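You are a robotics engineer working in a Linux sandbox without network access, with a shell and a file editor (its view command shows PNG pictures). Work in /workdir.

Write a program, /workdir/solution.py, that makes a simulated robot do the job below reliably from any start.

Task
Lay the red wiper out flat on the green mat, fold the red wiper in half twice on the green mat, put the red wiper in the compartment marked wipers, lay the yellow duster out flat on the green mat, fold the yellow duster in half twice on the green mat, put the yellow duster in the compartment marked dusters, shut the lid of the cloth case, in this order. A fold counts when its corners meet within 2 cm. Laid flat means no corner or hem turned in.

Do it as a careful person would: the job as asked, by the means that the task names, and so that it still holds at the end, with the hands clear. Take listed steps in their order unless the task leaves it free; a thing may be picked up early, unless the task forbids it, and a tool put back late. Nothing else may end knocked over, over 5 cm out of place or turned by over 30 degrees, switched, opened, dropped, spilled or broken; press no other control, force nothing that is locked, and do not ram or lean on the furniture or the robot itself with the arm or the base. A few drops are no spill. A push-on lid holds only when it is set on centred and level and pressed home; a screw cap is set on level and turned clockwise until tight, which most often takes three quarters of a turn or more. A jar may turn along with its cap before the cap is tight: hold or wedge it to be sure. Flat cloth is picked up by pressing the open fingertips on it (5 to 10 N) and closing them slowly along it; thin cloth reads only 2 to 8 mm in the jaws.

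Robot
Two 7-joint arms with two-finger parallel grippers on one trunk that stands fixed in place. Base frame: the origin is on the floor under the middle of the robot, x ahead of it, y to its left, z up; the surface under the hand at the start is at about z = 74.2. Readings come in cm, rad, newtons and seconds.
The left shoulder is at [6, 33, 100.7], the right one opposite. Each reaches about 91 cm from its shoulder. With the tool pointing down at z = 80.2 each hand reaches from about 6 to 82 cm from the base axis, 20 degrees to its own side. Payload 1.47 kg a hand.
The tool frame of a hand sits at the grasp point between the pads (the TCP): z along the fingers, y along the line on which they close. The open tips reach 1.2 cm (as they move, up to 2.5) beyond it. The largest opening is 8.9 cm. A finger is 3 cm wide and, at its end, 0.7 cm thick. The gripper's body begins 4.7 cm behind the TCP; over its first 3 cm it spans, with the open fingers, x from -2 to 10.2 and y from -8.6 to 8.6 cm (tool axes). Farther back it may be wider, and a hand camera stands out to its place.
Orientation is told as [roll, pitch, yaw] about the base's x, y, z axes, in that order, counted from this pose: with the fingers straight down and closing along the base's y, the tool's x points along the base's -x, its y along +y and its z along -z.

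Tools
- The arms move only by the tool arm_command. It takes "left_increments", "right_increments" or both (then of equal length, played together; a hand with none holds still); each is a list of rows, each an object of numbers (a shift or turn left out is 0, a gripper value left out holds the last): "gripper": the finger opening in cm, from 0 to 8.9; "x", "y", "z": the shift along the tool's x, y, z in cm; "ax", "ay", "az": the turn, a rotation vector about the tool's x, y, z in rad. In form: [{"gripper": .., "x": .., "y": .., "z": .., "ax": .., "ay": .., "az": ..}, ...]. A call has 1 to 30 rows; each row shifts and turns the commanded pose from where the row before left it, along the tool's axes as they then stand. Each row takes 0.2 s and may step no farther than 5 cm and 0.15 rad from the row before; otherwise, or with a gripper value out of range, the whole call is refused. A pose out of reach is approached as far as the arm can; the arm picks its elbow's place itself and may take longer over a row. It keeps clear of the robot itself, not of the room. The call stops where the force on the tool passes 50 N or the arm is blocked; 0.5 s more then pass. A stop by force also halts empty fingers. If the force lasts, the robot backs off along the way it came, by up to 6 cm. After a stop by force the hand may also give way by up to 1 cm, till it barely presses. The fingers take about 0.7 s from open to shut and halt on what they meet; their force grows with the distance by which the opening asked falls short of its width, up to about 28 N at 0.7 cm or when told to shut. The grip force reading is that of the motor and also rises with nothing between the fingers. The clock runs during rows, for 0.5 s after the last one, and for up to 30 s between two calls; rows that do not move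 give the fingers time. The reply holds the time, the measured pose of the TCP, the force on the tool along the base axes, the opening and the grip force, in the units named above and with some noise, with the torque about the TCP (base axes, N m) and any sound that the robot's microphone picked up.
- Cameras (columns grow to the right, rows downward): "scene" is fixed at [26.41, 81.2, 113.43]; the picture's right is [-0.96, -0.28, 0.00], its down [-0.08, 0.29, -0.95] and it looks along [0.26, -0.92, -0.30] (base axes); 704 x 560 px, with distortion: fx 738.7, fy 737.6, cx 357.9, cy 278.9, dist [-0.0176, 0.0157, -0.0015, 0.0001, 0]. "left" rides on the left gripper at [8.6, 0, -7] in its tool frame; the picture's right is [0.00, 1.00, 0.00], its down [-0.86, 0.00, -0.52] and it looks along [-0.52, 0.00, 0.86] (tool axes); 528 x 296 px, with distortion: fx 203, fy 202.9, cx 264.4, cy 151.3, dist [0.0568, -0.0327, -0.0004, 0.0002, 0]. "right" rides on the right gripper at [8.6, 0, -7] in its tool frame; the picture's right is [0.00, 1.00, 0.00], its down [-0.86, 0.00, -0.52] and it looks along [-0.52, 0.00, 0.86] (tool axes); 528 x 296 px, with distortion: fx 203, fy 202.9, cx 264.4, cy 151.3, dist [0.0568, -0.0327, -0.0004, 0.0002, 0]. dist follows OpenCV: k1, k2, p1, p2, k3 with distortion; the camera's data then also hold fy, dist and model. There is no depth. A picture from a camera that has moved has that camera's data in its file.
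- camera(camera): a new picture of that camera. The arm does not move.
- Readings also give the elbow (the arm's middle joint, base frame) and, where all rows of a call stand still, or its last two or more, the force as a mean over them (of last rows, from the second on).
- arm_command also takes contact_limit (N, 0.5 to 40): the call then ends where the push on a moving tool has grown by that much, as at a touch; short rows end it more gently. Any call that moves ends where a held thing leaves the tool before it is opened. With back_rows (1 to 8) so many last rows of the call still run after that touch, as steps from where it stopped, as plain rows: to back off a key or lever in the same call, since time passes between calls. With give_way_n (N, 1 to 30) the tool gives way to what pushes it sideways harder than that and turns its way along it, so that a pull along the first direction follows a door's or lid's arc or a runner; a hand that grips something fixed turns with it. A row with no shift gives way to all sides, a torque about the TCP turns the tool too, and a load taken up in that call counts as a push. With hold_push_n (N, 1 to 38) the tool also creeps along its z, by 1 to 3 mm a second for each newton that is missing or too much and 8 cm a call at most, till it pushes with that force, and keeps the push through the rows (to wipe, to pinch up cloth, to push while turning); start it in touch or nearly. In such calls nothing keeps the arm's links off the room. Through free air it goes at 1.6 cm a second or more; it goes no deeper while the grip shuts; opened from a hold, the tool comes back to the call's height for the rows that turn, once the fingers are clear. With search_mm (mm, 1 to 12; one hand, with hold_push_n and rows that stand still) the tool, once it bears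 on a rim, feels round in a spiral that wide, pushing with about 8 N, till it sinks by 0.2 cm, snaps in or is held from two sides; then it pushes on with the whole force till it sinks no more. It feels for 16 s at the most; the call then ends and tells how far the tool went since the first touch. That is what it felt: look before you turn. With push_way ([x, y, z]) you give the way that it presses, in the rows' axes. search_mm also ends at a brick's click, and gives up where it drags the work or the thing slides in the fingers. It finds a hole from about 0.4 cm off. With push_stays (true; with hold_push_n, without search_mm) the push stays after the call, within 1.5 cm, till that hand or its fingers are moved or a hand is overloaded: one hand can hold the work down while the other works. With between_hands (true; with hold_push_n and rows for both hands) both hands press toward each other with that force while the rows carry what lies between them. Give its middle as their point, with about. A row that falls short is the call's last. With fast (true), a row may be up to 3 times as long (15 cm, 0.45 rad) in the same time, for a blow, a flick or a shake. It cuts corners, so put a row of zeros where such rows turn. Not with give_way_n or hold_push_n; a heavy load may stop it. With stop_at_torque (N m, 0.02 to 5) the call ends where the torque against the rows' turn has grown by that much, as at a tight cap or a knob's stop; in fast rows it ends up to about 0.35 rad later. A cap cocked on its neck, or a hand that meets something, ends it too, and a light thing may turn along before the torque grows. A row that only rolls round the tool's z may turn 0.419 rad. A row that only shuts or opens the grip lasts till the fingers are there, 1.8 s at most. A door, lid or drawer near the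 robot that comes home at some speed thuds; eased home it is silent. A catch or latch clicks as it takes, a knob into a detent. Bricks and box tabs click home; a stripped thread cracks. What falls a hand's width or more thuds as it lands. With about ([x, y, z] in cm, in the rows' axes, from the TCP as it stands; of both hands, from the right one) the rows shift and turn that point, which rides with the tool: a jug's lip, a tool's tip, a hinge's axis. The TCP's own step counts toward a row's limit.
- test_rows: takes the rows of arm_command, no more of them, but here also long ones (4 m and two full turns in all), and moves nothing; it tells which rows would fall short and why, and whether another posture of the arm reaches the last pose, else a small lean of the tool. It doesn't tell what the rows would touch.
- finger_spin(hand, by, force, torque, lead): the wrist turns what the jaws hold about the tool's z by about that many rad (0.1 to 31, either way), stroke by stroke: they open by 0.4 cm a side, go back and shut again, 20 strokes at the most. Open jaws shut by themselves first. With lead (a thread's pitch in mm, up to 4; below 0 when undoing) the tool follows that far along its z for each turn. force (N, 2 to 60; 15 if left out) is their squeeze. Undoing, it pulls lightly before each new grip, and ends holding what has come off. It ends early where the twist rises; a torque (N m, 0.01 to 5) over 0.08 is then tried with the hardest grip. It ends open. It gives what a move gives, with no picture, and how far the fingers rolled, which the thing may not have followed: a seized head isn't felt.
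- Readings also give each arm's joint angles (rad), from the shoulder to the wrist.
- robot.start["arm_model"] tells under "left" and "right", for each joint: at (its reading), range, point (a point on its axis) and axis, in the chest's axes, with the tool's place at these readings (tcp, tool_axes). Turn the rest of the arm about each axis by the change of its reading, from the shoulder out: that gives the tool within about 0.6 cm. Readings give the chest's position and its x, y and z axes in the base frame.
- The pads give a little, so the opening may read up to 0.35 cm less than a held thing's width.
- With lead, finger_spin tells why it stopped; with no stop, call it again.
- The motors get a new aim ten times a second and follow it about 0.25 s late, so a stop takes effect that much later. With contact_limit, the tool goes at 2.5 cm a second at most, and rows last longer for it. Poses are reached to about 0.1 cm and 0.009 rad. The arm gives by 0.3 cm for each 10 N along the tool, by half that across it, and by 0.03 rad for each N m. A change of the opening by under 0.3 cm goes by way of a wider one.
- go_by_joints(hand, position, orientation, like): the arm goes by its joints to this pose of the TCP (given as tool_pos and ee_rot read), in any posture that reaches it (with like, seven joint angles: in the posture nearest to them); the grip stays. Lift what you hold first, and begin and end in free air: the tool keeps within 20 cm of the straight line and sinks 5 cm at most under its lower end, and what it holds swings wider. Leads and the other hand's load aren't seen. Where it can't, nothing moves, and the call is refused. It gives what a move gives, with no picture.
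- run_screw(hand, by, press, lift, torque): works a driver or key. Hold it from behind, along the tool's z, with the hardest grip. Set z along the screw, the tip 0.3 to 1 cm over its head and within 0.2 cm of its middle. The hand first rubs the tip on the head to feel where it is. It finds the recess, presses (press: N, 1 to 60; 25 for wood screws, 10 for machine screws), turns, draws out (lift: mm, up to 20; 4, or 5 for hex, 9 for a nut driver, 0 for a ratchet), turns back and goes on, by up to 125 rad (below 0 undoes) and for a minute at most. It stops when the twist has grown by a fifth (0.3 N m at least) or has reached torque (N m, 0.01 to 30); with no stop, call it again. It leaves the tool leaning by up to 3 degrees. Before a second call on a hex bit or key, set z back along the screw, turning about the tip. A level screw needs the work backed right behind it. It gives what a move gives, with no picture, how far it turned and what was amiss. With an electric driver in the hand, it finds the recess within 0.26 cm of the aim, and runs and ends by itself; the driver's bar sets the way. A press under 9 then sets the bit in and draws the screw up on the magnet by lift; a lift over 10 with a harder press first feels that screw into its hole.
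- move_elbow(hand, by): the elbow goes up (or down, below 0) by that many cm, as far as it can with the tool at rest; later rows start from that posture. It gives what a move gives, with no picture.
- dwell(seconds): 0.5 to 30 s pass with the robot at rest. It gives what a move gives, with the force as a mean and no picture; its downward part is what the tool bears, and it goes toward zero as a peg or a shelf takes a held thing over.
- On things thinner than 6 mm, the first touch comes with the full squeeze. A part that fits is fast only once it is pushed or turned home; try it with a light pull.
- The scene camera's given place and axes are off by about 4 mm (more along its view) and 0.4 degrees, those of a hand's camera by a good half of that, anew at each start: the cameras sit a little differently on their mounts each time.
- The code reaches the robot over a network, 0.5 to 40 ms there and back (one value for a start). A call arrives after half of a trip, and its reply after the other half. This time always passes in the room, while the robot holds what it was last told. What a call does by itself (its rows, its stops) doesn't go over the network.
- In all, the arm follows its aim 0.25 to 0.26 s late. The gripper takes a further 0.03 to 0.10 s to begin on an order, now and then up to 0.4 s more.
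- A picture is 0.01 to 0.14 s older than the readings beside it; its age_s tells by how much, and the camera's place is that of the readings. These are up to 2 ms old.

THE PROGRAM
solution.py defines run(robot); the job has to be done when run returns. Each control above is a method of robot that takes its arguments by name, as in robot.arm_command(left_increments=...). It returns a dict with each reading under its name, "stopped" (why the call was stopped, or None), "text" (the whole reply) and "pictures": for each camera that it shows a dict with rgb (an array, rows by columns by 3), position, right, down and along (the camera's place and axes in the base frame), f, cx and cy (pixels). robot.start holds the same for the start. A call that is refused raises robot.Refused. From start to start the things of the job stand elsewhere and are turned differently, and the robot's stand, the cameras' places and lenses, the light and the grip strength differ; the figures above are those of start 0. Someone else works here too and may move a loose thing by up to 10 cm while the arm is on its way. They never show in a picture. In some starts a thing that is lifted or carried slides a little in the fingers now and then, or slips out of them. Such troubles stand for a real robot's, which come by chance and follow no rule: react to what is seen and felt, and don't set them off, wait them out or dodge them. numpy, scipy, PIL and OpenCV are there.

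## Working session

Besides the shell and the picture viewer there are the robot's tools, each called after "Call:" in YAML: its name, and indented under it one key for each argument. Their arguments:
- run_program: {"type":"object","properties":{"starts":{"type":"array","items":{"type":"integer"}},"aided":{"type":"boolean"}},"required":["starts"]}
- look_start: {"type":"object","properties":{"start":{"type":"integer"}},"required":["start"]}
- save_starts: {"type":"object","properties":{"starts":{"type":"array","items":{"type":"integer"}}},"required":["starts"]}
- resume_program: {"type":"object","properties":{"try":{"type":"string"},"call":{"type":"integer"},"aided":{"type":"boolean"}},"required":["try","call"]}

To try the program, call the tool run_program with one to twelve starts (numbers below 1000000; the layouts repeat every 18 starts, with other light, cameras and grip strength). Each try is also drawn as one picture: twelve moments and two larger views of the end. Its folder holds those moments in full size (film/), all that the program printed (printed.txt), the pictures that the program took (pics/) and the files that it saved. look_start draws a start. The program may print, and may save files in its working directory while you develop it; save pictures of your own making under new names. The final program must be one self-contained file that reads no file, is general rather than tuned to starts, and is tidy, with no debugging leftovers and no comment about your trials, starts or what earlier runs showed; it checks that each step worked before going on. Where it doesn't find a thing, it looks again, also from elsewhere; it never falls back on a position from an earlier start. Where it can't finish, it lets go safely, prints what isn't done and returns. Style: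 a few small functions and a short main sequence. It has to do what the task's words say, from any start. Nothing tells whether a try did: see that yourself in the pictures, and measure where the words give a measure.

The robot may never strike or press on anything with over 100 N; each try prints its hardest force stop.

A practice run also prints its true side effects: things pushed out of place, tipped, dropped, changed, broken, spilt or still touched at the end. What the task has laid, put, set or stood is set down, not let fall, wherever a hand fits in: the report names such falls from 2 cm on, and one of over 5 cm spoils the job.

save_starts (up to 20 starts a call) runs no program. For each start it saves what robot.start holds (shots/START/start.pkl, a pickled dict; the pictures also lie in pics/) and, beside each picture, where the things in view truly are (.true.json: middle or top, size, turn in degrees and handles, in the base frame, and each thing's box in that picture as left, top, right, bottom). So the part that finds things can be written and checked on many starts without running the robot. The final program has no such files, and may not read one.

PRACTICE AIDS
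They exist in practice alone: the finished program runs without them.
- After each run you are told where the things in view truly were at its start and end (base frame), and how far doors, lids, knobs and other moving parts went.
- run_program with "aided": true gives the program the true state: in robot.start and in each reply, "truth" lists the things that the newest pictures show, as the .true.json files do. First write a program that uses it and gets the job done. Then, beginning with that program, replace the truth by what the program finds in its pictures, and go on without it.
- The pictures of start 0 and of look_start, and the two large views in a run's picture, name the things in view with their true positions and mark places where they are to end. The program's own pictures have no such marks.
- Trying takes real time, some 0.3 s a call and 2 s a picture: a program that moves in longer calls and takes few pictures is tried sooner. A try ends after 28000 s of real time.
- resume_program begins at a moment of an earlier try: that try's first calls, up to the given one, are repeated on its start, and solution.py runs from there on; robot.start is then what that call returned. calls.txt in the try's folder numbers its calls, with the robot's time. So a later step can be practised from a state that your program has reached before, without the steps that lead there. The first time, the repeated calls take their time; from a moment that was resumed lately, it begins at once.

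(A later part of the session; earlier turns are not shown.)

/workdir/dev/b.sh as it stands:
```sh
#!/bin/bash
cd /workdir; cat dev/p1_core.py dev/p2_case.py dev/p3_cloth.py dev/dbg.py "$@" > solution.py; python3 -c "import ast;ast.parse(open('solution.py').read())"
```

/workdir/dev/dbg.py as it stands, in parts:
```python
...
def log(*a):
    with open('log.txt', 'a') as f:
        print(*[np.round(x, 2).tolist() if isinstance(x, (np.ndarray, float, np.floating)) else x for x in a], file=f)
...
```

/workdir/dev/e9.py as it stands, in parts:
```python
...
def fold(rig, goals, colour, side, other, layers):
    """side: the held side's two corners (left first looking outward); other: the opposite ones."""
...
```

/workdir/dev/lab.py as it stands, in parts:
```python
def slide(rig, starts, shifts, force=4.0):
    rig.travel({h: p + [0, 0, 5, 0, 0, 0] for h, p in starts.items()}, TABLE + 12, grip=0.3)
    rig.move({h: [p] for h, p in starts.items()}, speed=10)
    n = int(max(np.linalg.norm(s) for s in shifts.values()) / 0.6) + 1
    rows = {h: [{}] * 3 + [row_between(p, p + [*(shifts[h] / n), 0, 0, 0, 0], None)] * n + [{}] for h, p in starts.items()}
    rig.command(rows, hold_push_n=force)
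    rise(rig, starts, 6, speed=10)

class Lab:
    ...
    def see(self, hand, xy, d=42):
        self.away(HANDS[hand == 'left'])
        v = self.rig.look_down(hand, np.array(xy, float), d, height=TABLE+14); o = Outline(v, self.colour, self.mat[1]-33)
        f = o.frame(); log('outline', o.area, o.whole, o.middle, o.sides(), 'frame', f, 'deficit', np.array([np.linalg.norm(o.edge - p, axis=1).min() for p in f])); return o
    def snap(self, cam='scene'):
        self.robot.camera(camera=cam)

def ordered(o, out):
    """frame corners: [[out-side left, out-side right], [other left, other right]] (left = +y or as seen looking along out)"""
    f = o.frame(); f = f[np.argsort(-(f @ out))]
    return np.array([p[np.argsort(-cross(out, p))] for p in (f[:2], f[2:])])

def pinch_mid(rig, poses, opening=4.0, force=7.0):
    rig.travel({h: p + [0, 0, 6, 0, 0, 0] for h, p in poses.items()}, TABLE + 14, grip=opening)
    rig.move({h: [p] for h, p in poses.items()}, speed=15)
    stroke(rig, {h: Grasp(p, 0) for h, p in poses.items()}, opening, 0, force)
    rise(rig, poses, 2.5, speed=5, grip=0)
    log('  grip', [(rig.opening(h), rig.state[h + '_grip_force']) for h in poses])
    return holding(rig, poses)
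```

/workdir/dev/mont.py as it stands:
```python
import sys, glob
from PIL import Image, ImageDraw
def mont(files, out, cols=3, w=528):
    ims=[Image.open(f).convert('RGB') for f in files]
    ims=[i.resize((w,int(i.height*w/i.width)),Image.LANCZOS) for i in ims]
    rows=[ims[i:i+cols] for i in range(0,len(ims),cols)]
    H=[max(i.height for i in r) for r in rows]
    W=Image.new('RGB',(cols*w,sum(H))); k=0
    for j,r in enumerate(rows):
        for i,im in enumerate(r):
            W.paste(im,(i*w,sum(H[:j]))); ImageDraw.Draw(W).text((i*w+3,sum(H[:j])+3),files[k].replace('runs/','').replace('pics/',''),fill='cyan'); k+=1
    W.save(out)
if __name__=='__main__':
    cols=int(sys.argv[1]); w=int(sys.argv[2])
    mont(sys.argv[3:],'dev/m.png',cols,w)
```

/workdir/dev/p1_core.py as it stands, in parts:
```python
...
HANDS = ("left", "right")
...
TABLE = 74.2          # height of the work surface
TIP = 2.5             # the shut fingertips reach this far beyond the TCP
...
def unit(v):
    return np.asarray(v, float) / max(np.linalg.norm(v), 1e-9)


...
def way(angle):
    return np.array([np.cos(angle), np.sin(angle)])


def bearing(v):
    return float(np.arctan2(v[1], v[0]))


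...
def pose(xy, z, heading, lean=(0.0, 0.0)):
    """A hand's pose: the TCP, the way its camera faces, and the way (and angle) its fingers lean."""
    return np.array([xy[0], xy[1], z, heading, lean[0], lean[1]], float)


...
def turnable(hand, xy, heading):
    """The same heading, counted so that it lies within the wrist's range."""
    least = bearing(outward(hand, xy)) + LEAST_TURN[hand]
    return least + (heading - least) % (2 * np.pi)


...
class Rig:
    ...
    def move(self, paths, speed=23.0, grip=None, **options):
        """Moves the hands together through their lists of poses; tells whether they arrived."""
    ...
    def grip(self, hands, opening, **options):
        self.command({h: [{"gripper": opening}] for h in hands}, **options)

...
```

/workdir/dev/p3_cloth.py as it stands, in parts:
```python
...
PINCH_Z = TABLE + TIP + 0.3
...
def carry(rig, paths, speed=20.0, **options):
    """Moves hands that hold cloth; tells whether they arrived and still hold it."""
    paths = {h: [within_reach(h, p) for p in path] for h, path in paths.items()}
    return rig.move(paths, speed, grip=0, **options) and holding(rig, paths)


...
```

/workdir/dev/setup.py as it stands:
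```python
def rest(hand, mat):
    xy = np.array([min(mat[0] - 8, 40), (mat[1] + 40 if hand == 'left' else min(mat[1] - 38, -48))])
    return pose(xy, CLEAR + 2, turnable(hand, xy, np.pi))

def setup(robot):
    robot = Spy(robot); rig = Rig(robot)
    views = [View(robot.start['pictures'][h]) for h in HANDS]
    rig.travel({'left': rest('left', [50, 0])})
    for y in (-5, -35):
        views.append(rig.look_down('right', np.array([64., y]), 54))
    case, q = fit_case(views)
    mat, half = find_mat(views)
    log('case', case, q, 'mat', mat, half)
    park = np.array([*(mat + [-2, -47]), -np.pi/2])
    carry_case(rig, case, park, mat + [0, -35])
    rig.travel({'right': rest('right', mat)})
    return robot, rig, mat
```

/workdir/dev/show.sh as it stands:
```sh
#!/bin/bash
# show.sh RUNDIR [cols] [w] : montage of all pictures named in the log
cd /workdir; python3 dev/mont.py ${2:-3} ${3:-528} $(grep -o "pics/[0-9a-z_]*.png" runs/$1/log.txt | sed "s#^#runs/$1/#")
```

```bash
cd /workdir; cut -c1-200 runs/012_start9/log.txt; dev/show.sh 012_start9
```

```text
#1 t=285.6 real=1 l:[40.2, 26.09, 110.22] f=[1.2, 0.5, 0.5] w=1.48 j7=0.202 r:[48.32, -11.92, 96.61] f=[0.2, 0.3, -0.5] w=8.86 j7=0.681 
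#2 t=286.7 real=2 r:[48.32, -12.07, 96.74] f=[-0.1, 0.3, -0.4] w=8.86 j7=0.665 
#3 pic ['pics/154_right.png']
outline 405.32 True [53.32, -11.33] [15.96, 30.03] frame [[49.25, -26.91], [59.63, -26.6], [60.18, 2.35], [44.24, 3.03]] deficit [0.15, 0.17, 0.05, 1.5]
#4 t=288.9 real=4 r:[53.37, -12.1, 83.38] f=[-0.5, 0.0, 0.5] w=4.99 j7=0.365 
#5 t=290.2 real=7 r:[53.27, -12.04, 76.96] f=[-0.3, -0.2, -0.4] w=4.99 j7=0.368 
#6 t=300.5 real=40 r:[53.46, -12.03, 76.87] f=[-0.9, -0.4, 8.2] w=0.37 j7=0.363 
#7 t=301.7 real=45 r:[53.24, -12.0, 78.9] f=[0.4, 0.3, 0.4] w=0.19 j7=0.363 
  grip [(0.19, 28.2)]
#8 t=303.6 real=52 r:[53.32, -11.92, 92.77] f=[0.5, -0.5, -0.6] w=0.19 j7=0.36 
#9 pic ['pics/161_scene.png']
#10 t=307.7 real=66 r:[53.94, -19.01, 77.58] f=[0.1, 0.3, 0.5] w=0.26 j7=0.23 
#11 pic ['pics/163_scene.png']
#12 t=308.6 real=70 r:[53.95, -19.05, 77.55] f=[1.6, -0.2, -0.1] w=2.04 j7=0.229 
#13 t=311.0 real=74 r:[54.17, -23.0, 85.16] f=[-0.2, 0.4, -0.8] w=2.04 j7=0.136 
#14 t=312.6 real=76 r:[47.71, -11.99, 90.75] f=[-0.4, -0.2, -0.2] w=8.89 j7=0.733 
#15 pic ['pics/167_right.png']
outline 251.56 True [53.17, -10.0] [16.11, 20.66] frame [[44.43, -12.03], [54.28, -26.74], [62.3, -5.09], [50.31, 2.17]] deficit [0.94, 6.2, 0.67, 0.95]
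#16 pic ['pics/168_scene.png']
```

View /workdir/dev/m.png

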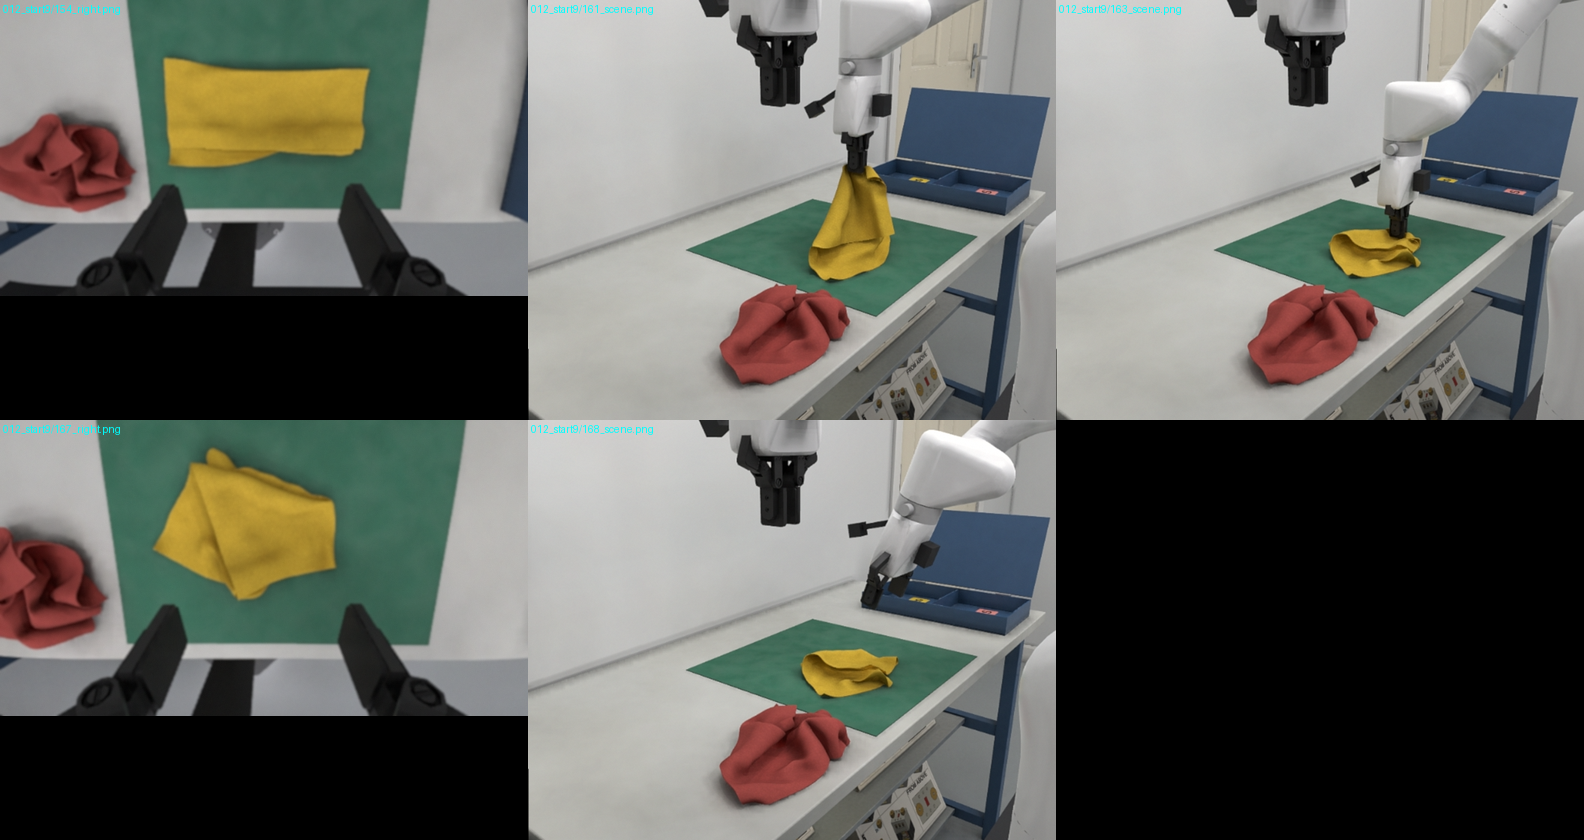

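```bash
cd /workdir
cat dev/truths.py; python3 dev/truths.py | cut -c1-250
```

```text
import json,pickle
for s in range(18):
    th={}
    for c in ['scene','left','right']:
        for t in json.load(open(f'shots/{s}/pics/000_{c}.true.json'))['things']:
            th[t['name']]=t
    st=pickle.load(open(f'shots/{s}/start.pkl','rb'))
    print('==',s, st['left_tool_pos'],st['right_tool_pos'],st['chest position'], st['scene']['position'] if 'scene' in st else st['pictures']['scene']['position'])
    for n,t in sorted(th.items()):
        print('  ',n,{k:v for k,v in t.items() if k not in('name','box','moves','tilt')})
== 0 [41.86, 19.73, 108.67] [44.29, -13.39, 101.21] [-0.0, 0.01, 100.7] [ 26.41  81.2  113.43]
   cloth case {'centre': [63.2, -25.9, 76.4], 'size': [19.4, 38.4, 4.5], 'yaw': 113.0, 'foot_top_z': [74.2, 78.7]}
   cloth case lid {'centre': [57.8, -13.5, 88.9], 'handles': [[56.5, -10.4, 98.1]], 'axis': [-0.92, -0.4, 0.0], 'pivot': [59.3, -16.8, 78.9], 'now': 110.0, 'shut_open': [0.0, 110.0]}
   compartment marked dusters {'top': [54.5, -29.7, 74.6], 'size': [18.6, 18.6], 'yaw': 113.0}
   compartment marked wipers {'top': [71.9, -22.1, 74.6], 'size': [18.6, 18.6], 'yaw': 113.0}
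   green mat {'top': [58.7, -14.0, 74.2], 'size': [42.0, 42.5], 'yaw': -90.0}
   red wiper {'centre': [48.5, 18.7, 75.9], 'corners': [[44.7, 33.2, 74.9], [43.5, 11.4, 74.2], [55.6, 12.3, 76.8], [47.4, 32.3, 74.9]], 'top_z': 79.9}
   yellow duster {'centre': [67.9, 23.5, 76.0], 'corners': [[59.5, 30.4, 75.4], [63.6, 15.0, 75.1], [73.8, 17.3, 74.2], [69.6, 38.0, 74.1]], 'top_z': 80.3}
== 1 [41.27, 20.95, 107.11] [43.56, -15.63, 103.5] [-0.01, -0.02, 100.72] [ -22.85 -166.85  125.58]
   cloth case {'centre': [42.3, -40.1, 76.4], 'size': [19.4, 38.4, 4.5], 'yaw': -8.0, 'foot_top_z': [74.0, 78.8]}
   cloth case lid {'centre': [55.7, -42.0, 88.8], 'handles': [[59.0, -42.5, 98.0]], 'axis': [0.13, 0.99, 0.01], 'pivot': [52.1, -41.4, 78.8], 'now': 110.0, 'shut_open': [0.0, 110.0]}
   compartment marked dusters {'top': [43.6, -30.7, 74.6], 'size': [18.6, 18.6], 'yaw': -8.0}
   compartment marked wipers {'top': [41.0, -49.5, 74.5], 'size': [18.6, 18.6], 'yaw': -8.0}
   green mat {'top': [53.8, -9.0, 74.2], 'size': [42.0, 42.5], 'yaw': -90.0}
   red wiper {'centre': [43.1, 23.7, 76.0], 'corners': [[39.5, 31.4, 74.1], [40.7, 14.6, 76.4], [50.2, 17.7, 74.4], [47.4, 37.5, 75.9]], 'top_z': 79.9}
   yellow duster {'centre': [67.2, 27.4, 75.8], 'corners': [[58.9, 33.4, 74.1], [61.1, 17.8, 74.2], [74.0, 21.7, 74.1], [67.9, 42.6, 74.1]], 'top_z': 80.0}
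== 2 [46.71, 42.21, 107.71] [46.18, 2.94, 100.87] [-0.0, 0.0, 100.7] [ 28.84 106.38 121.5 ]
   cloth case {'centre': [52.8, -31.1, 76.2], 'size': [19.4, 38.4, 4.5], 'yaw': -106.0, 'foot_top_z': [74.0, 78.5]}
   compartment marked dusters {'top': [61.9, -33.7, 74.4], 'size': [18.6, 18.6], 'yaw': -106.0}
   compartment marked wipers {'top': [43.7, -28.5, 74.4], 'size': [18.6, 18.6], 'yaw': -106.0}
   green mat {'top': [43.8, 11.0, 74.2], 'size': [42.0, 42.5], 'yaw': -90.0}
   red wiper {'centre': [30.3, 44.1, 76.2], 'corners': [[26.9, 51.3, 75.5], [26.4, 36.4, 74.7], [38.4, 38.8, 75.8], [34.9, 57.7, 74.9]], 'top_z': 83.2}
   yellow duster {'centre': [58.2, 44.0, 76.0], 'corners': [[55.3, 55.3, 74.1], [50.3, 36.0, 74.1], [63.1, 37.4, 74.5], [63.2, 58.1, 74.1]], 'top_z': 79.8}
== 3 [47.87, 23.71, 99.38] [43.11, -16.92, 105.95] [0.01, 0.01, 100.71] [  5.49 -94.69 109.49]
   cloth case {'centre': [44.5, -21.9, 76.4], 'size': [19.4, 38.4, 4.5], 'yaw': -28.0, 'foot_top_z': [74.2, 78.7]}
   cloth case lid {'centre': [56.4, -28.3, 88.9], 'handles': [[59.4, -29.9, 98.1]], 'axis': [0.48, 0.88, 0.0], 'pivot': [53.2, -26.6, 78.9], 'now': 110.0, 'shut_open': [0.0, 110.0]}
   compartment marked dusters {'top': [49.0, -13.5, 74.6], 'size': [18.6, 18.6], 'yaw': -28.0}
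   compartment marked wipers {'top': [40.0, -30.2, 74.6], 'size': [18.6, 18.6], 'yaw': -28.0}
   green mat {'top': [43.8, -14.0, 74.2], 'size': [42.0, 42.5], 'yaw': -90.0}
   red wiper {'centre': [33.7, 24.1, 76.1], 'corners': [[26.1, 22.0, 75.7], [38.4, 12.4, 74.1], [43.4, 23.0, 74.8], [31.0, 38.3, 74.7]], 'top_z': 81.2}
   yellow duster {'centre': [56.7, 27.2, 75.5], 'corners': [[50.4, 20.3, 76.4], [60.6, 18.6, 74.4], [60.4, 41.1, 75.8], [55.3, 39.3, 74.4]], 'top_z': 78.7}
== 4 [42.68, 17.89, 100.21] [42.65, -17.96, 100.33] [-0.0, -0.0, 100.7] [ 58.83  86.31 129.91]
   cloth case {'centre': [67.1, -35.4, 76.4], 'size': [19.4, 38.4, 4.5], 'yaw': -155.0, 'foot_top_z': [74.0, 78.8]}
   cloth case lid {'centre': [54.9, -41.2, 88.8], 'handles': [[51.8, -42.7, 98.0]], 'axis': [0.42, -0.91, -0.01], 'pivot': [58.1, -39.6, 78.8], 'now': 110.0, 'shut_open': [0.0, 110.0]}
   compartment marked dusters {'top': [71.1, -44.0, 74.5], 'size': [18.6, 18.6], 'yaw': -155.0}
   compartment marked wipers {'top': [63.1, -26.8, 74.6], 'size': [18.6, 18.6], 'yaw': -155.0}
   green mat {'top': [53.8, -9.0, 74.2], 'size': [42.0, 42.5], 'yaw': -90.0}
   red wiper {'centre': [41.8, 29.9, 76.0], 'corners': [[40.4, 40.9, 75.1], [37.6, 22.1, 75.2], [49.0, 23.6, 76.4], [45.6, 44.1, 75.6]], 'top_z': 80.0}
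   yellow duster {'centre': [64.9, 25.8, 76.0], 'corners': [[54.9, 28.6, 75.7], [60.9, 16.4, 76.4], [71.9, 21.3, 74.1], [61.7, 39.1, 74.1]], 'top_z': 79.8}
== 5 [41.53, 20.39, 102.44] [43.48, -15.94, 105.71] [-0.01, -0.02, 100.72] [ 44.84  83.37 126.16]
   cloth case {'centre': [66.0, -20.1, 76.4], 'size': [19.4, 38.4, 4.5], 'yaw': 20.0, 'foot_top_z': [74.2, 78.7]}
   cloth case lid {'centre': [78.7, -15.4, 88.9], 'handles': [[81.8, -14.2, 98.1]], 'axis': [-0.35, 0.94, 0.0], 'pivot': [75.3, -16.6, 78.9], 'now': 110.0, 'shut_open': [0.0, 110.0]}
   compartment marked dusters {'top': [62.7, -11.2, 74.6], 'size': [18.6, 18.6], 'yaw': 20.0}
   compartment marked wipers {'top': [69.3, -29.0, 74.6], 'size': [18.6, 18.6], 'yaw': 20.0}
   green mat {'top': [58.8, -14.0, 74.2], 'size': [42.0, 42.5], 'yaw': -90.0}
   red wiper {'centre': [47.2, 27.3, 76.3], 'corners': [[40.4, 21.7, 74.1], [49.3, 17.9, 77.7], [49.5, 38.8, 76.9], [46.4, 41.6, 75.5]], 'top_z': 80.6}
   yellow duster {'centre': [69.1, 23.6, 75.7], 'corners': [[64.0, 33.3, 74.2], [64.0, 16.2, 76.7], [73.8, 16.9, 74.2], [72.7, 37.5, 74.1]], 'top_z': 78.9}
== 6 [41.79, 19.88, 107.66] [36.93, -13.02, 109.04] [-0.0, 0.01, 100.71] [ 65.41  81.9  124.07]
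   cloth case lid {'centre': [57.4, -12.4, 88.9], 'handles': [[54.7, -10.4, 98.1]], 'axis': [-0.59, -0.81, 0.0], 'pivot': [60.3, -14.5, 78.9], 'now': 110.0, 'shut_open': [0.0, 110.0]}
   compartment marked wipers {'top': [73.9, -12.7, 74.6], 'size': [18.6, 18.6], 'yaw': 144.0}
   green mat {'top': [58.8, -14.0, 74.2], 'size': [42.0, 42.5], 'yaw': -90.0}
   red wiper {'centre': [48.2, 25.9, 75.8], 'corners': [[42.5, 18.5, 74.5], [53.0, 19.1, 75.0], [56.3, 30.3, 75.3], [46.2, 40.1, 75.0]], 'top_z': 79.9}
   yellow duster {'centre': [69.2, 18.3, 75.8], 'corners': [[61.2, 10.2, 74.2], [75.0, 11.4, 74.1], [71.7, 32.0, 74.1], [63.6, 26.2, 74.5]], 'top_z': 79.9}
== 7 [48.5, 22.37, 100.05] [43.71, -15.21, 103.86] [0.01, 0.01, 100.68] [ 70.91  85.57 131.25]
   cloth case {'centre': [58.5, -40.7, 76.4], 'size': [19.4, 38.4, 4.5], 'yaw': 154.0, 'foot_top_z': [74.0, 78.7]}
   cloth case lid {'centre': [46.3, -34.8, 88.8], 'handles': [[43.3, -33.4, 98.0]], 'axis': [-0.44, -0.9, -0.01], 'pivot': [49.6, -36.4, 78.8], 'now': 110.0, 'shut_open': [0.0, 110.0]}
   compartment marked dusters {'top': [54.3, -49.2, 74.5], 'size': [18.6, 18.6], 'yaw': 154.0}
   compartment marked wipers {'top': [62.7, -32.1, 74.6], 'size': [18.6, 18.6], 'yaw': 154.0}
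   green mat {'top': [48.8, -4.0, 74.2], 'size': [42.0, 42.5], 'yaw': -90.0}
   red wiper {'centre': [39.5, 33.1, 75.9], 'corners': [[33.8, 45.8, 74.1], [34.5, 26.2, 74.5], [44.7, 25.6, 76.3], [39.3, 46.0, 75.6]], 'top_z': 80.5}
   yellow duster {'centre': [61.4, 27.5, 76.0], 'corners': [[52.8, 19.2, 74.2], [66.3, 19.8, 74.3], [68.8, 32.6, 75.0], [57.2, 37.4, 75.1]], 'top_z': 80.3}
== 8 [42.02, 19.39, 103.17] [44.66, -12.18, 103.45] [-0.01, -0.01, 100.68] [ 14.46 -84.76 128.85]
   cloth case {'centre': [45.8, -26.4, 76.4], 'size': [19.4, 38.4, 4.5], 'yaw': 5.0, 'foot_top_z': [74.2, 78.7]}
   cloth case lid {'centre': [59.3, -25.2, 88.9], 'handles': [[62.6, -24.9, 98.1]], 'axis': [-0.09, 1.0, 0.0], 'pivot': [55.7, -25.5, 78.9], 'now': 110.0, 'shut_open': [0.0, 110.0]}
   compartment marked dusters {'top': [45.0, -16.9, 74.6], 'size': [18.6, 18.6], 'yaw': 5.0}
   compartment marked wipers {'top': [46.6, -35.9, 74.6], 'size': [18.6, 18.6], 'yaw': 5.0}
   green mat {'top': [48.8, -9.0, 74.2], 'size': [42.0, 42.5], 'yaw': -90.0}
   red wiper {'centre': [35.8, 27.7, 75.9], 'corners': [[26.3, 24.6, 75.1], [35.9, 19.1, 75.7], [42.6, 38.1, 76.1], [40.2, 41.5, 75.0]], 'top_z': 79.5}
   yellow duster {'centre': [60.5, 26.7, 76.1], 'corners': [[54.5, 34.3, 74.1], [52.9, 19.4, 74.1], [65.5, 20.3, 74.1], [61.3, 39.7, 74.1]], 'top_z': 79.5}
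== 9 [45.89, 23.67, 107.17] [44.23, -13.62, 103.52] [0.01, -0.01, 100.69] [  2.45  73.04 115.82]
   cloth case {'centre': [74.3, -22.8, 76.4], 'size': [19.4, 38.4, 4.5], 'yaw': -167.0, 'foot_top_z': [74.2, 78.7]}
   cloth case lid {'centre': [61.1, -25.9, 88.9], 'handles': [[57.9, -26.7, 98.1]], 'axis': [0.23, -0.97, 0.0], 'pivot': [64.7, -25.1, 78.9], 'now': 110.0, 'shut_open': [0.0, 110.0]}
   compartment marked dusters {'top': [76.5, -32.0, 74.6], 'size': [18.6, 18.6], 'yaw': -167.0}
   compartment marked wipers {'top': [72.1, -13.6, 74.6], 'size': [18.6, 18.6], 'yaw': -167.0}
   green mat {'top': [58.8, -14.0, 74.2], 'size': [42.0, 42.5], 'yaw': -90.0}
   red wiper {'centre': [45.4, 18.0, 75.9], 'corners': [[39.1, 28.4, 74.2], [44.2, 8.5, 74.2], [51.4, 11.8, 76.1], [45.6, 31.1, 76.1]], 'top_z': 79.5}
   yellow duster {'centre': [67.2, 21.4, 75.8], 'corners': [[59.1, 18.7, 75.5], [70.9, 13.2, 74.1], [72.4, 35.1, 74.1], [67.8, 34.0, 74.7]], 'top_z': 79.2}
== 10 [54.63, 36.43, 99.91] [46.18, -3.12, 98.22] [-0.02, -0.01, 100.7] [ -1.39 120.45 119.35]
   cloth case {'centre': [50.3, -10.0, 76.4], 'size': [19.4, 38.4, 4.5], 'yaw': 29.0, 'foot_top_z': [74.2, 78.7]}
   cloth case lid {'centre': [62.2, -3.5, 88.9], 'handles': [[65.1, -1.9, 98.1]], 'axis': [-0.48, 0.88, 0.0], 'pivot': [59.0, -5.2, 78.9], 'now': 110.0, 'shut_open': [0.0, 110.0]}
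   compartment marked dusters {'top': [45.7, -1.7, 74.6], 'size': [18.6, 18.6], 'yaw': 29.0}
   compartment marked wipers {'top': [54.9, -18.3, 74.6], 'size': [18.6, 18.6], 'yaw': 29.0}
   green mat {'top': [53.7, -4.0, 74.2], 'size': [42.0, 42.5], 'yaw': -90.0}
   red wiper {'centre': [41.6, 31.8, 75.6], 'corners': [[33.5, 25.4, 74.6], [47.6, 19.7, 74.1], [50.4, 34.1, 74.9], [39.2, 46.7, 74.7]], 'top_z': 79.3}
   yellow duster {'centre': [63.4, 32.0, 75.8], 'corners': [[55.6, 40.5, 75.0], [59.8, 22.5, 77.0], [69.9, 26.8, 74.2], [64.9, 47.2, 74.4]], 'top_z': 79.7}
== 11 [51.15, 31.98, 99.3] [43.51, -15.85, 102.91] [0.0, 0.0, 100.69] [   3.35 -131.7   142.14]
   cloth case {'centre': [57.8, -45.7, 76.2], 'size': [19.4, 38.4, 4.5], 'yaw': 86.0, 'foot_top_z': [74.0, 78.5]}
   cloth case lid {'centre': [58.8, -32.2, 88.7], 'handles': [[59.0, -28.8, 97.9]], 'axis': [-1.0, 0.07, 0.0], 'pivot': [58.5, -35.8, 78.7], 'now': 110.0, 'shut_open': [0.0, 110.0]}
   compartment marked dusters {'top': [48.3, -45.0, 74.4], 'size': [18.6, 18.6], 'yaw': 86.0}
   compartment marked wipers {'top': [67.3, -46.3, 74.4], 'size': [18.6, 18.6], 'yaw': 86.0}
   green mat {'top': [48.8, -4.0, 74.2], 'size': [42.0, 42.5], 'yaw': -90.0}
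   red wiper {'centre': [35.8, 28.7, 76.1], 'corners': [[26.9, 27.1, 76.6], [38.5, 20.5, 74.8], [43.5, 38.9, 75.4], [42.0, 42.2, 74.2]], 'top_z': 80.0}
   yellow duster {'centre': [61.2, 28.0, 75.9], 'corners': [[54.1, 22.6, 75.9], [66.2, 19.5, 74.2], [65.5, 37.4, 74.6], [59.8, 40.0, 74.8]], 'top_z': 78.9}
== 12 [38.86, 25.09, 106.55] [45.58, -8.14, 103.08] [0.01, 0.0, 100.71] [ 66.44 127.18 131.25]
   cloth case {'centre': [62.2, -30.7, 76.4], 'size': [19.4, 38.4, 4.5], 'yaw': 172.0, 'foot_top_z': [74.0, 78.8]}
   cloth case lid {'centre': [48.8, -29.0, 88.8], 'handles': [[45.5, -28.6, 98.0]], 'axis': [-0.13, -0.99, -0.01], 'pivot': [52.4, -29.4, 78.9], 'now': 110.0, 'shut_open': [0.0, 110.0]}
   compartment marked wipers {'top': [63.5, -21.3, 74.6], 'size': [18.6, 18.6], 'yaw': 172.0}
   green mat {'top': [48.8, -4.0, 74.2], 'size': [42.0, 42.5], 'yaw': -90.0}
   red wiper {'centre': [35.9, 27.3, 76.0], 'corners': [[31.4, 35.6, 76.6], [34.0, 18.1, 76.2], [44.9, 23.0, 74.7], [36.3, 42.0, 74.4]], 'top_z': 79.9}
   yellow duster {'centre': [61.7, 36.9, 75.8], 'corners': [[52.8, 28.6, 74.2], [67.2, 29.4, 74.1], [65.9, 48.6, 74.1], [63.0, 50.3, 74.1]], 'top_z': 79.6}
== 13 [42.56, 18.17, 106.37] [44.92, -11.15, 104.57] [-0.01, 0.01, 100.71] [ -4.63 -84.86 130.17]
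   cloth case {'centre': [61.5, -39.2, 76.4], 'size': [19.4, 38.4, 4.5], 'yaw': 7.0, 'foot_top_z': [74.0, 78.7]}
   cloth case lid {'centre': [75.0, -37.6, 88.8], 'handles': [[78.3, -37.3, 98.0]], 'axis': [-0.12, 0.99, 0.01], 'pivot': [71.3, -38.0, 78.8], 'now': 110.0, 'shut_open': [0.0, 110.0]}
   compartment marked dusters {'top': [60.4, -29.7, 74.6], 'size': [18.6, 18.6], 'yaw': 7.0}
   compartment marked wipers {'top': [62.7, -48.6, 74.5], 'size': [18.6, 18.6], 'yaw': 7.0}
   green mat {'top': [58.8, -4.0, 74.2], 'size': [42.0, 42.5], 'yaw': -90.0}
   red wiper {'centre': [46.0, 31.0, 76.0], 'corners': [[42.6, 39.8, 74.9], [40.1, 24.8, 74.1], [52.4, 24.2, 77.1], [49.4, 45.6, 75.4]], 'top_z': 79.4}
   yellow duster {'centre': [68.6, 36.2, 75.8], 'corners': [[66.1, 46.9, 74.1], [62.9, 26.8, 75.0], [71.7, 27.8, 74.1], [72.4, 50.0, 75.6]], 'top_z': 79.4}
== 14 [36.99, 27.84, 109.08] [44.95, -10.98, 103.69] [0.0, -0.02, 100.7] [  62.47 -106.79  128.96]
   cloth case lid {'centre': [68.5, -29.9, 88.7], 'handles': [[69.6, -26.7, 97.9]], 'axis': [-0.95, 0.31, 0.0], 'pivot': [67.4, -33.3, 78.7], 'now': 110.0, 'shut_open': [0.0, 110.0]}
   compartment marked dusters {'top': [55.4, -39.9, 74.4], 'size': [18.6, 18.6], 'yaw': 72.0}
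   compartment marked wipers {'top': [73.5, -45.7, 74.4], 'size': [18.6, 18.6], 'yaw': 72.0}
   green mat {'top': [53.7, 1.0, 74.2], 'size': [42.0, 42.5], 'yaw': -90.0}
   red wiper {'centre': [40.0, 35.6, 76.2], 'corners': [[35.9, 43.7, 78.5], [37.8, 26.7, 75.5], [46.6, 28.9, 75.8], [43.4, 48.8, 75.4]], 'top_z': 81.1}
   yellow duster {'centre': [67.6, 38.7, 75.8], 'corners': [[66.1, 49.9, 74.1], [62.3, 29.8, 74.5], [69.6, 29.5, 74.1], [72.5, 52.4, 75.4]], 'top_z': 79.6}
== 15 [43.15, 16.75, 100.59] [42.56, -18.16, 102.63] [0.0, 0.02, 100.71] [ 45.85  86.4  113.99]
   cloth case {'centre': [55.3, -23.7, 76.4], 'size': [19.4, 38.4, 4.5], 'yaw': 174.0, 'foot_top_z': [74.2, 78.7]}
   cloth case lid {'centre': [41.9, -22.2, 88.9], 'handles': [[38.5, -21.8, 98.1]], 'axis': [-0.11, -0.99, 0.0], 'pivot': [45.5, -22.6, 78.9], 'now': 110.0, 'shut_open': [0.0, 110.0]}
   compartment marked dusters {'top': [54.3, -33.1, 74.6], 'size': [18.6, 18.6], 'yaw': 174.0}
   compartment marked wipers {'top': [56.3, -14.2, 74.6], 'size': [18.6, 18.6], 'yaw': 174.0}
   red wiper {'centre': [35.9, 26.4, 76.0], 'corners': [[31.5, 36.2, 75.5], [37.5, 13.6, 74.1], [43.8, 21.0, 75.8], [35.6, 40.8, 75.9]], 'top_z': 79.9}
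   yellow duster {'centre': [56.9, 20.0, 75.8], 'corners': [[49.3, 16.1, 75.8], [60.7, 11.7, 74.2], [62.7, 26.3, 74.5], [57.6, 33.7, 74.1]], 'top_z': 78.5}
== 16 [41.23, 21.04, 101.82] [44.19, -13.8, 105.67] [-0.01, -0.02, 100.7] [ 16.41  81.64 106.09]
   cloth case {'centre': [59.7, -20.8, 76.4], 'size': [19.4, 38.4, 4.5], 'yaw': -70.0, 'foot_top_z': [74.2, 78.7]}
   cloth case lid {'centre': [64.2, -33.5, 88.9], 'handles': [[65.3, -36.7, 98.1]], 'axis': [0.94, 0.33, 0.0], 'pivot': [63.0, -30.1, 78.9], 'now': 110.0, 'shut_open': [0.0, 110.0]}
   compartment marked dusters {'top': [68.7, -17.6, 74.6], 'size': [18.6, 18.6], 'yaw': -70.0}
   compartment marked wipers {'top': [50.8, -24.0, 74.6], 'size': [18.6, 18.6], 'yaw': -70.0}
   green mat {'top': [58.8, -14.0, 74.2], 'size': [42.0, 42.5], 'yaw': -90.0}
   red wiper {'centre': [47.6, 23.5, 76.1], 'corners': [[41.9, 33.0, 74.3], [43.1, 16.2, 74.1], [53.8, 16.8, 76.8], [46.0, 37.9, 76.0]], 'top_z': 79.8}
   yellow duster {'centre': [70.6, 24.9, 75.9], 'corners': [[64.7, 32.3, 74.6], [65.0, 15.8, 75.4], [75.2, 17.6, 74.1], [73.1, 40.0, 74.1]], 'top_z': 79.0}
== 17 [48.24, 22.88, 100.57] [43.38, -16.14, 106.47] [-0.0, -0.01, 100.72] [ 64.11  84.41 109.04]
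   cloth case {'centre': [63.0, -31.4, 76.4], 'size': [19.4, 38.4, 4.5], 'yaw': -133.0, 'foot_top_z': [74.2, 78.7]}
   cloth case lid {'centre': [53.7, -41.2, 88.9], 'handles': [[51.4, -43.7, 98.1]], 'axis': [0.73, -0.69, 0.0], 'pivot': [56.2, -38.6, 78.9], 'now': 110.0, 'shut_open': [0.0, 110.0]}
   compartment marked dusters {'top': [69.9, -37.9, 74.6], 'size': [18.6, 18.6], 'yaw': -133.0}
   compartment marked wipers {'top': [56.1, -24.9, 74.6], 'size': [18.6, 18.6], 'yaw': -133.0}
   green mat {'top': [58.8, -14.0, 74.2], 'size': [42.0, 42.5], 'yaw': -90.0}
   red wiper {'centre': [45.5, 27.3, 75.8], 'corners': [[35.9, 25.9, 74.1], [41.8, 18.0, 76.0], [52.8, 36.4, 74.8], [48.7, 42.1, 74.6]], 'top_z': 79.7}
   yellow duster {'centre': [71.5, 21.8, 75.9], 'corners': [[67.0, 30.5, 74.5], [66.4, 15.2, 76.9], [75.3, 14.4, 74.2], [77.0, 35.2, 74.1]], 'top_z': 79.5}
```

```bash
cd /workdir && cat >> dev/lab.py <<'E'

def pair(centre, ahead, span, z, lean=0.0):
    """both hands side by side, jaws along ahead, cameras outward; z = fingertip height"""
    across = way(bearing(ahead) + np.pi/2); across = across if across[1] > 0 else -across
    return {h: pose(centre + s*(span/2 + TIP*np.sin(lean))*across, TABLE + TIP + z, turnable(h, centre + s*span/2*across, bearing(-s*across)), -s*lean*across) for h, s in zip(HANDS, (1, -1))}

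def hang_and_lay(L, centre, ahead, span, goal, turn, lean=0.0, low=0.6, snaps=True):
    rig = L.rig
    def go(stages, speed=10):
        ps = [pair(c, way(a), span, z, lean) for c, a, z in stages]
        return carry(rig, {h: [p[h] for p in ps] for h in HANDS}, speed)
    a0 = bearing(ahead); a1 = a0 + turn; u = way(a1)
    go([(centre, a0, 8), (centre, a0, 16.5)])
    if snaps: L.snap()
    go([(centre + (goal - 10*u - centre)*s, a0 + turn*s, 16.5) for s in (0.33, 0.67, 1)], 8)
    go([(goal + d*u, a1, z) for d, z in [(-8, 12), (-2, 7), (4, 2), (6, low)]])
    rig.grip(HANDS, 1.5 + low/2)
    ps = [pair(goal + d*u, u, span, z, lean) for d, z in [(9, low + 0.7), (10, 8)]]
    rig.move({h: [p[h] for p in ps] for h in HANDS}, 6)
E
cat > dev/e12.py <<'E'
def run(robot):
    L = Lab(robot, 'yellow', [58.8, -14]); rig = L.rig; X = np.array([1., 0])
    hd = {'left': -np.pi/2, 'right': np.pi/2}
    def P(h, xy, z=PINCH_Z): return pose(xy, z, turnable(h, xy, hd[h]))
    o = L.see('right', [55, -12])
    far, near = ordered(o, X)
    slide(rig, {h: P(h, p + [2.0, -s*2.5]) for h, p, s in zip(HANDS, near, (1, -1))}, {h: np.array([-6.5, 0]) for h in HANDS}, 5)
    o = L.see('right', [48, -12])
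    far, near = ordered(o, X); mid = (far + near)/2; ahead = way(bearing(mid[0] - mid[1]) - np.pi/2)
    c = mid.mean(0) - 0.5*ahead; span = np.linalg.norm(mid[0] - mid[1]) - 4
    if not pinch_mid(rig, pair(c, ahead, span, 0.3)): return
    goal = np.array([54., -10]); turn = np.radians(55)
    hang_and_lay(L, c, ahead, span, goal, turn, snaps=False)
    o = L.see('right', goal, 32)
    u = way(bearing(ahead) + turn); fold, raw = ordered(o, u)
    O, E = fold.mean(0), raw.mean(0); u = unit(O - E); a, b = O - 1.4*u, E + 1.0*u
    ahead = way(bearing(u) - np.pi/2); c = (a + b)/2; span = np.linalg.norm(a - b); log('span', span)
    ok = pinch_mid(rig, pair(c, ahead, span, 0.5, 0.07), 4.0, 9.0)
    L.snap('left'); L.snap('right')
    if not ok: return
    hang_and_lay(L, c, ahead, span, goal, np.radians(35), 0.07, 0.9)
    o = L.see('right', goal, 26); L.snap()
E
dev/b.sh dev/setup.py dev/lab.py dev/e12.py
```

```text
(no output)
```

Call:
resume_program:
  try: "009_start9"
  call: 83
  aided: true

```text
start 9: the program ran to its end; ended at 307 s after 40 calls; force stops 1, the hardest at 55 N; side effects: none; picture: runs/013_start9/film.png
truly, at the start (base frame, cm): red wiper middle [45.4, 18.0, 75.9]; green mat top [58.8, -14.0, 74.2], turned -90.0 degrees; compartment marked wipers top [72.1, -13.6, 74.6], turned -167.0 degrees; yellow duster middle [67.2, 21.4, 75.8]; compartment marked dusters top [76.5, -32.0, 74.6], turned -167.0 degrees; cloth case lid middle [61.1, -25.9, 88.9], turned to 110.0 degrees (shut 0.0, open 110.0); cloth case middle [74.3, -22.8, 76.4], turned -167.0 degrees
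truly, at the end (base frame, cm): red wiper middle [45.4, 18.0, 75.9]; green mat top [58.8, -14.0, 74.2], turned -90.0 degrees; yellow duster middle [58.0, -6.3, 75.6]
truly, parts that move: cloth case lid turns from 0 (shut) to 110 (open) degrees: 110 at the start, 110 to 110 on the way, 110 at the end
```

```bash
cd /workdir; cut -c1-200 runs/013_start9/log.txt | tail -32; dev/show.sh 013_start9
```

```text
#14 t=244.9 real=54 l:[50.02, 0.39, 78.88] f=[-0.1, -0.9, 0.8] w=0.27 j7=2.337 r:[50.15, -24.75, 78.87] f=[0.0, 0.0, 0.1] w=0.25 j7=1.723 
  grip [(0.27, 3.8), (0.25, 27.7)]
#15 t=247.0 real=61 l:[49.91, 0.29, 93.18] f=[0.0, 0.2, -0.8] w=0.27 j7=2.285 r:[50.29, -24.88, 93.19] f=[-0.3, 0.2, -0.3] w=0.25 j7=1.738 
#16 t=253.6 real=84 l:[43.42, -5.67, 93.95] f=[14.4, -20.2, -0.8] w=0.25 j7=-0.845 r:[54.77, -24.62, 92.96] f=[-14.9, 20.3, 1.3] w=0.25 j7=1.145 
#17 t=258.1 real=106 l:[40.0, -11.41, 93.88] f=[32.2, -19.7, -1.6] w=0.18 j7=-2.522 r:[57.3, -23.4, 92.62] f=[-32.3, 20.0, 1.0] w=0.25 j7=0.705 
#18 t=259.3 real=111 l:[39.77, -9.8, 89.98] f=[-0.7, 0.7, -1.6] w=0.2 j7=-2.527 r:[59.1, -23.42, 89.13] f=[1.7, -1.7, 0.6] w=0.0 j7=0.735 stopped in row 4 (left hand): the force on the tool passed its
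#19 t=260.2 real=113 l:[39.79, -9.97, 90.22] f=[1.1, -0.9, 0.5] w=1.71 j7=-2.52 r:[58.95, -23.03, 89.11] f=[-0.6, -0.2, 0.0] w=1.78 j7=0.735 
#20 t=265.6 real=121 l:[49.28, 5.3, 84.75] f=[0.4, -0.4, -0.2] w=1.75 j7=-2.861 r:[69.98, -8.84, 84.64] f=[-0.3, 0.0, 0.1] w=1.78 j7=0.948 
#21 t=272.1 real=125 l:[40.66, 24.43, 110.03] f=[-1.1, 0.2, 0.9] w=1.75 j7=-0.485 
#22 t=273.2 real=126 l:[39.98, 26.05, 110.15] f=[0.5, 0.2, -0.6] w=1.75 j7=-0.286 
#23 t=275.5 real=128 r:[48.19, -10.02, 96.57] f=[-0.7, -0.4, 0.9] w=8.9 j7=0.745 
#24 pic ['pics/141_right.png']
outline 198.36 False [42.36, -9.71] [14.84, 20.23] frame [[34.64, -9.57], [47.12, -29.42], [47.47, -0.37], [38.59, -2.34]] deficit [0.38, 9.48, 0.24, 1.05]
span 15.87
#25 t=280.2 real=134 l:[42.91, -2.45, 83.13] f=[-1.2, -0.7, 0.4] w=3.98 j7=1.421 r:[40.88, -18.52, 83.19] f=[-0.3, 0.3, -0.8] w=3.99 j7=1.962 
#26 t=281.1 real=137 l:[42.82, -2.64, 77.28] f=[-0.4, -0.5, 2.3] w=3.98 j7=1.396 r:[41.15, -18.67, 77.31] f=[0.0, -1.1, -0.1] w=3.99 j7=1.934 
#27 t=285.6 real=162 l:[43.0, -2.75, 77.52] f=[1.2, 0.5, 12.1] w=0.63 j7=1.398 r:[41.51, -18.59, 76.96] f=[2.1, -1.6, 10.8] w=0.61 j7=1.934 
#28 t=287.3 real=172 l:[42.79, -2.72, 79.4] f=[-0.5, -0.1, 0.2] w=0.43 j7=1.412 r:[41.11, -18.58, 78.82] f=[0.9, 1.0, -0.5] w=0.24 j7=1.953 
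  grip [(0.43, 28.1), (0.24, 20.8)]
#29 pic ['pics/146_left.png']
#30 pic ['pics/147_right.png']
#31 t=289.4 real=184 l:[42.93, -2.53, 93.2] f=[-0.3, -0.8, -0.3] w=0.43 j7=1.487 r:[40.99, -18.73, 93.36] f=[0.4, 0.1, -0.8] w=0.24 j7=1.988 
#32 pic ['pics/149_scene.png']
#33 t=291.1 real=197 l:[41.34, -7.58, 93.2] f=[-0.1, 0.1, -0.7] w=0.43 j7=2.192 r:[49.03, -21.86, 93.18] f=[0.0, 0.5, 0.3] w=0.24 j7=1.26 
#34 t=294.2 real=215 l:[55.34, -0.21, 77.81] f=[-5.1, -0.9, 7.2] w=0.43 j7=1.944 r:[63.08, -14.17, 77.58] f=[-0.9, 1.0, 1.4] w=0.24 j7=1.293 
#35 t=296.1 real=225 l:[55.35, -0.23, 77.93] f=[0.1, -0.3, 0.0] w=1.92 j7=1.944 r:[63.06, -14.24, 77.57] f=[-0.1, -0.4, 0.3] w=1.93 j7=1.293 
#36 t=298.4 real=233 l:[58.98, 2.2, 84.3] f=[0.4, 0.3, 0.3] w=1.92 j7=1.941 r:[66.74, -12.4, 84.62] f=[-0.6, 0.5, 0.0] w=1.93 j7=1.326 
#37 t=303.3 real=237 l:[40.06, 25.89, 110.15] f=[0.4, 1.1, -0.3] w=1.92 j7=-0.326 
#38 t=306.4 real=241 r:[48.31, -10.06, 90.66] f=[0.2, 0.5, 0.6] w=8.91 j7=0.822 
#39 pic ['pics/157_right.png']
outline 252.32 False [57.81, -7.87] [15.04, 21.36] frame [[50.59, -2.68], [51.33, -17.83], [67.61, -16.02], [59.2, 4.11]] deficit [0.11, 1.59, 2.82, 0.05]
#40 pic ['pics/158_scene.png']
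```

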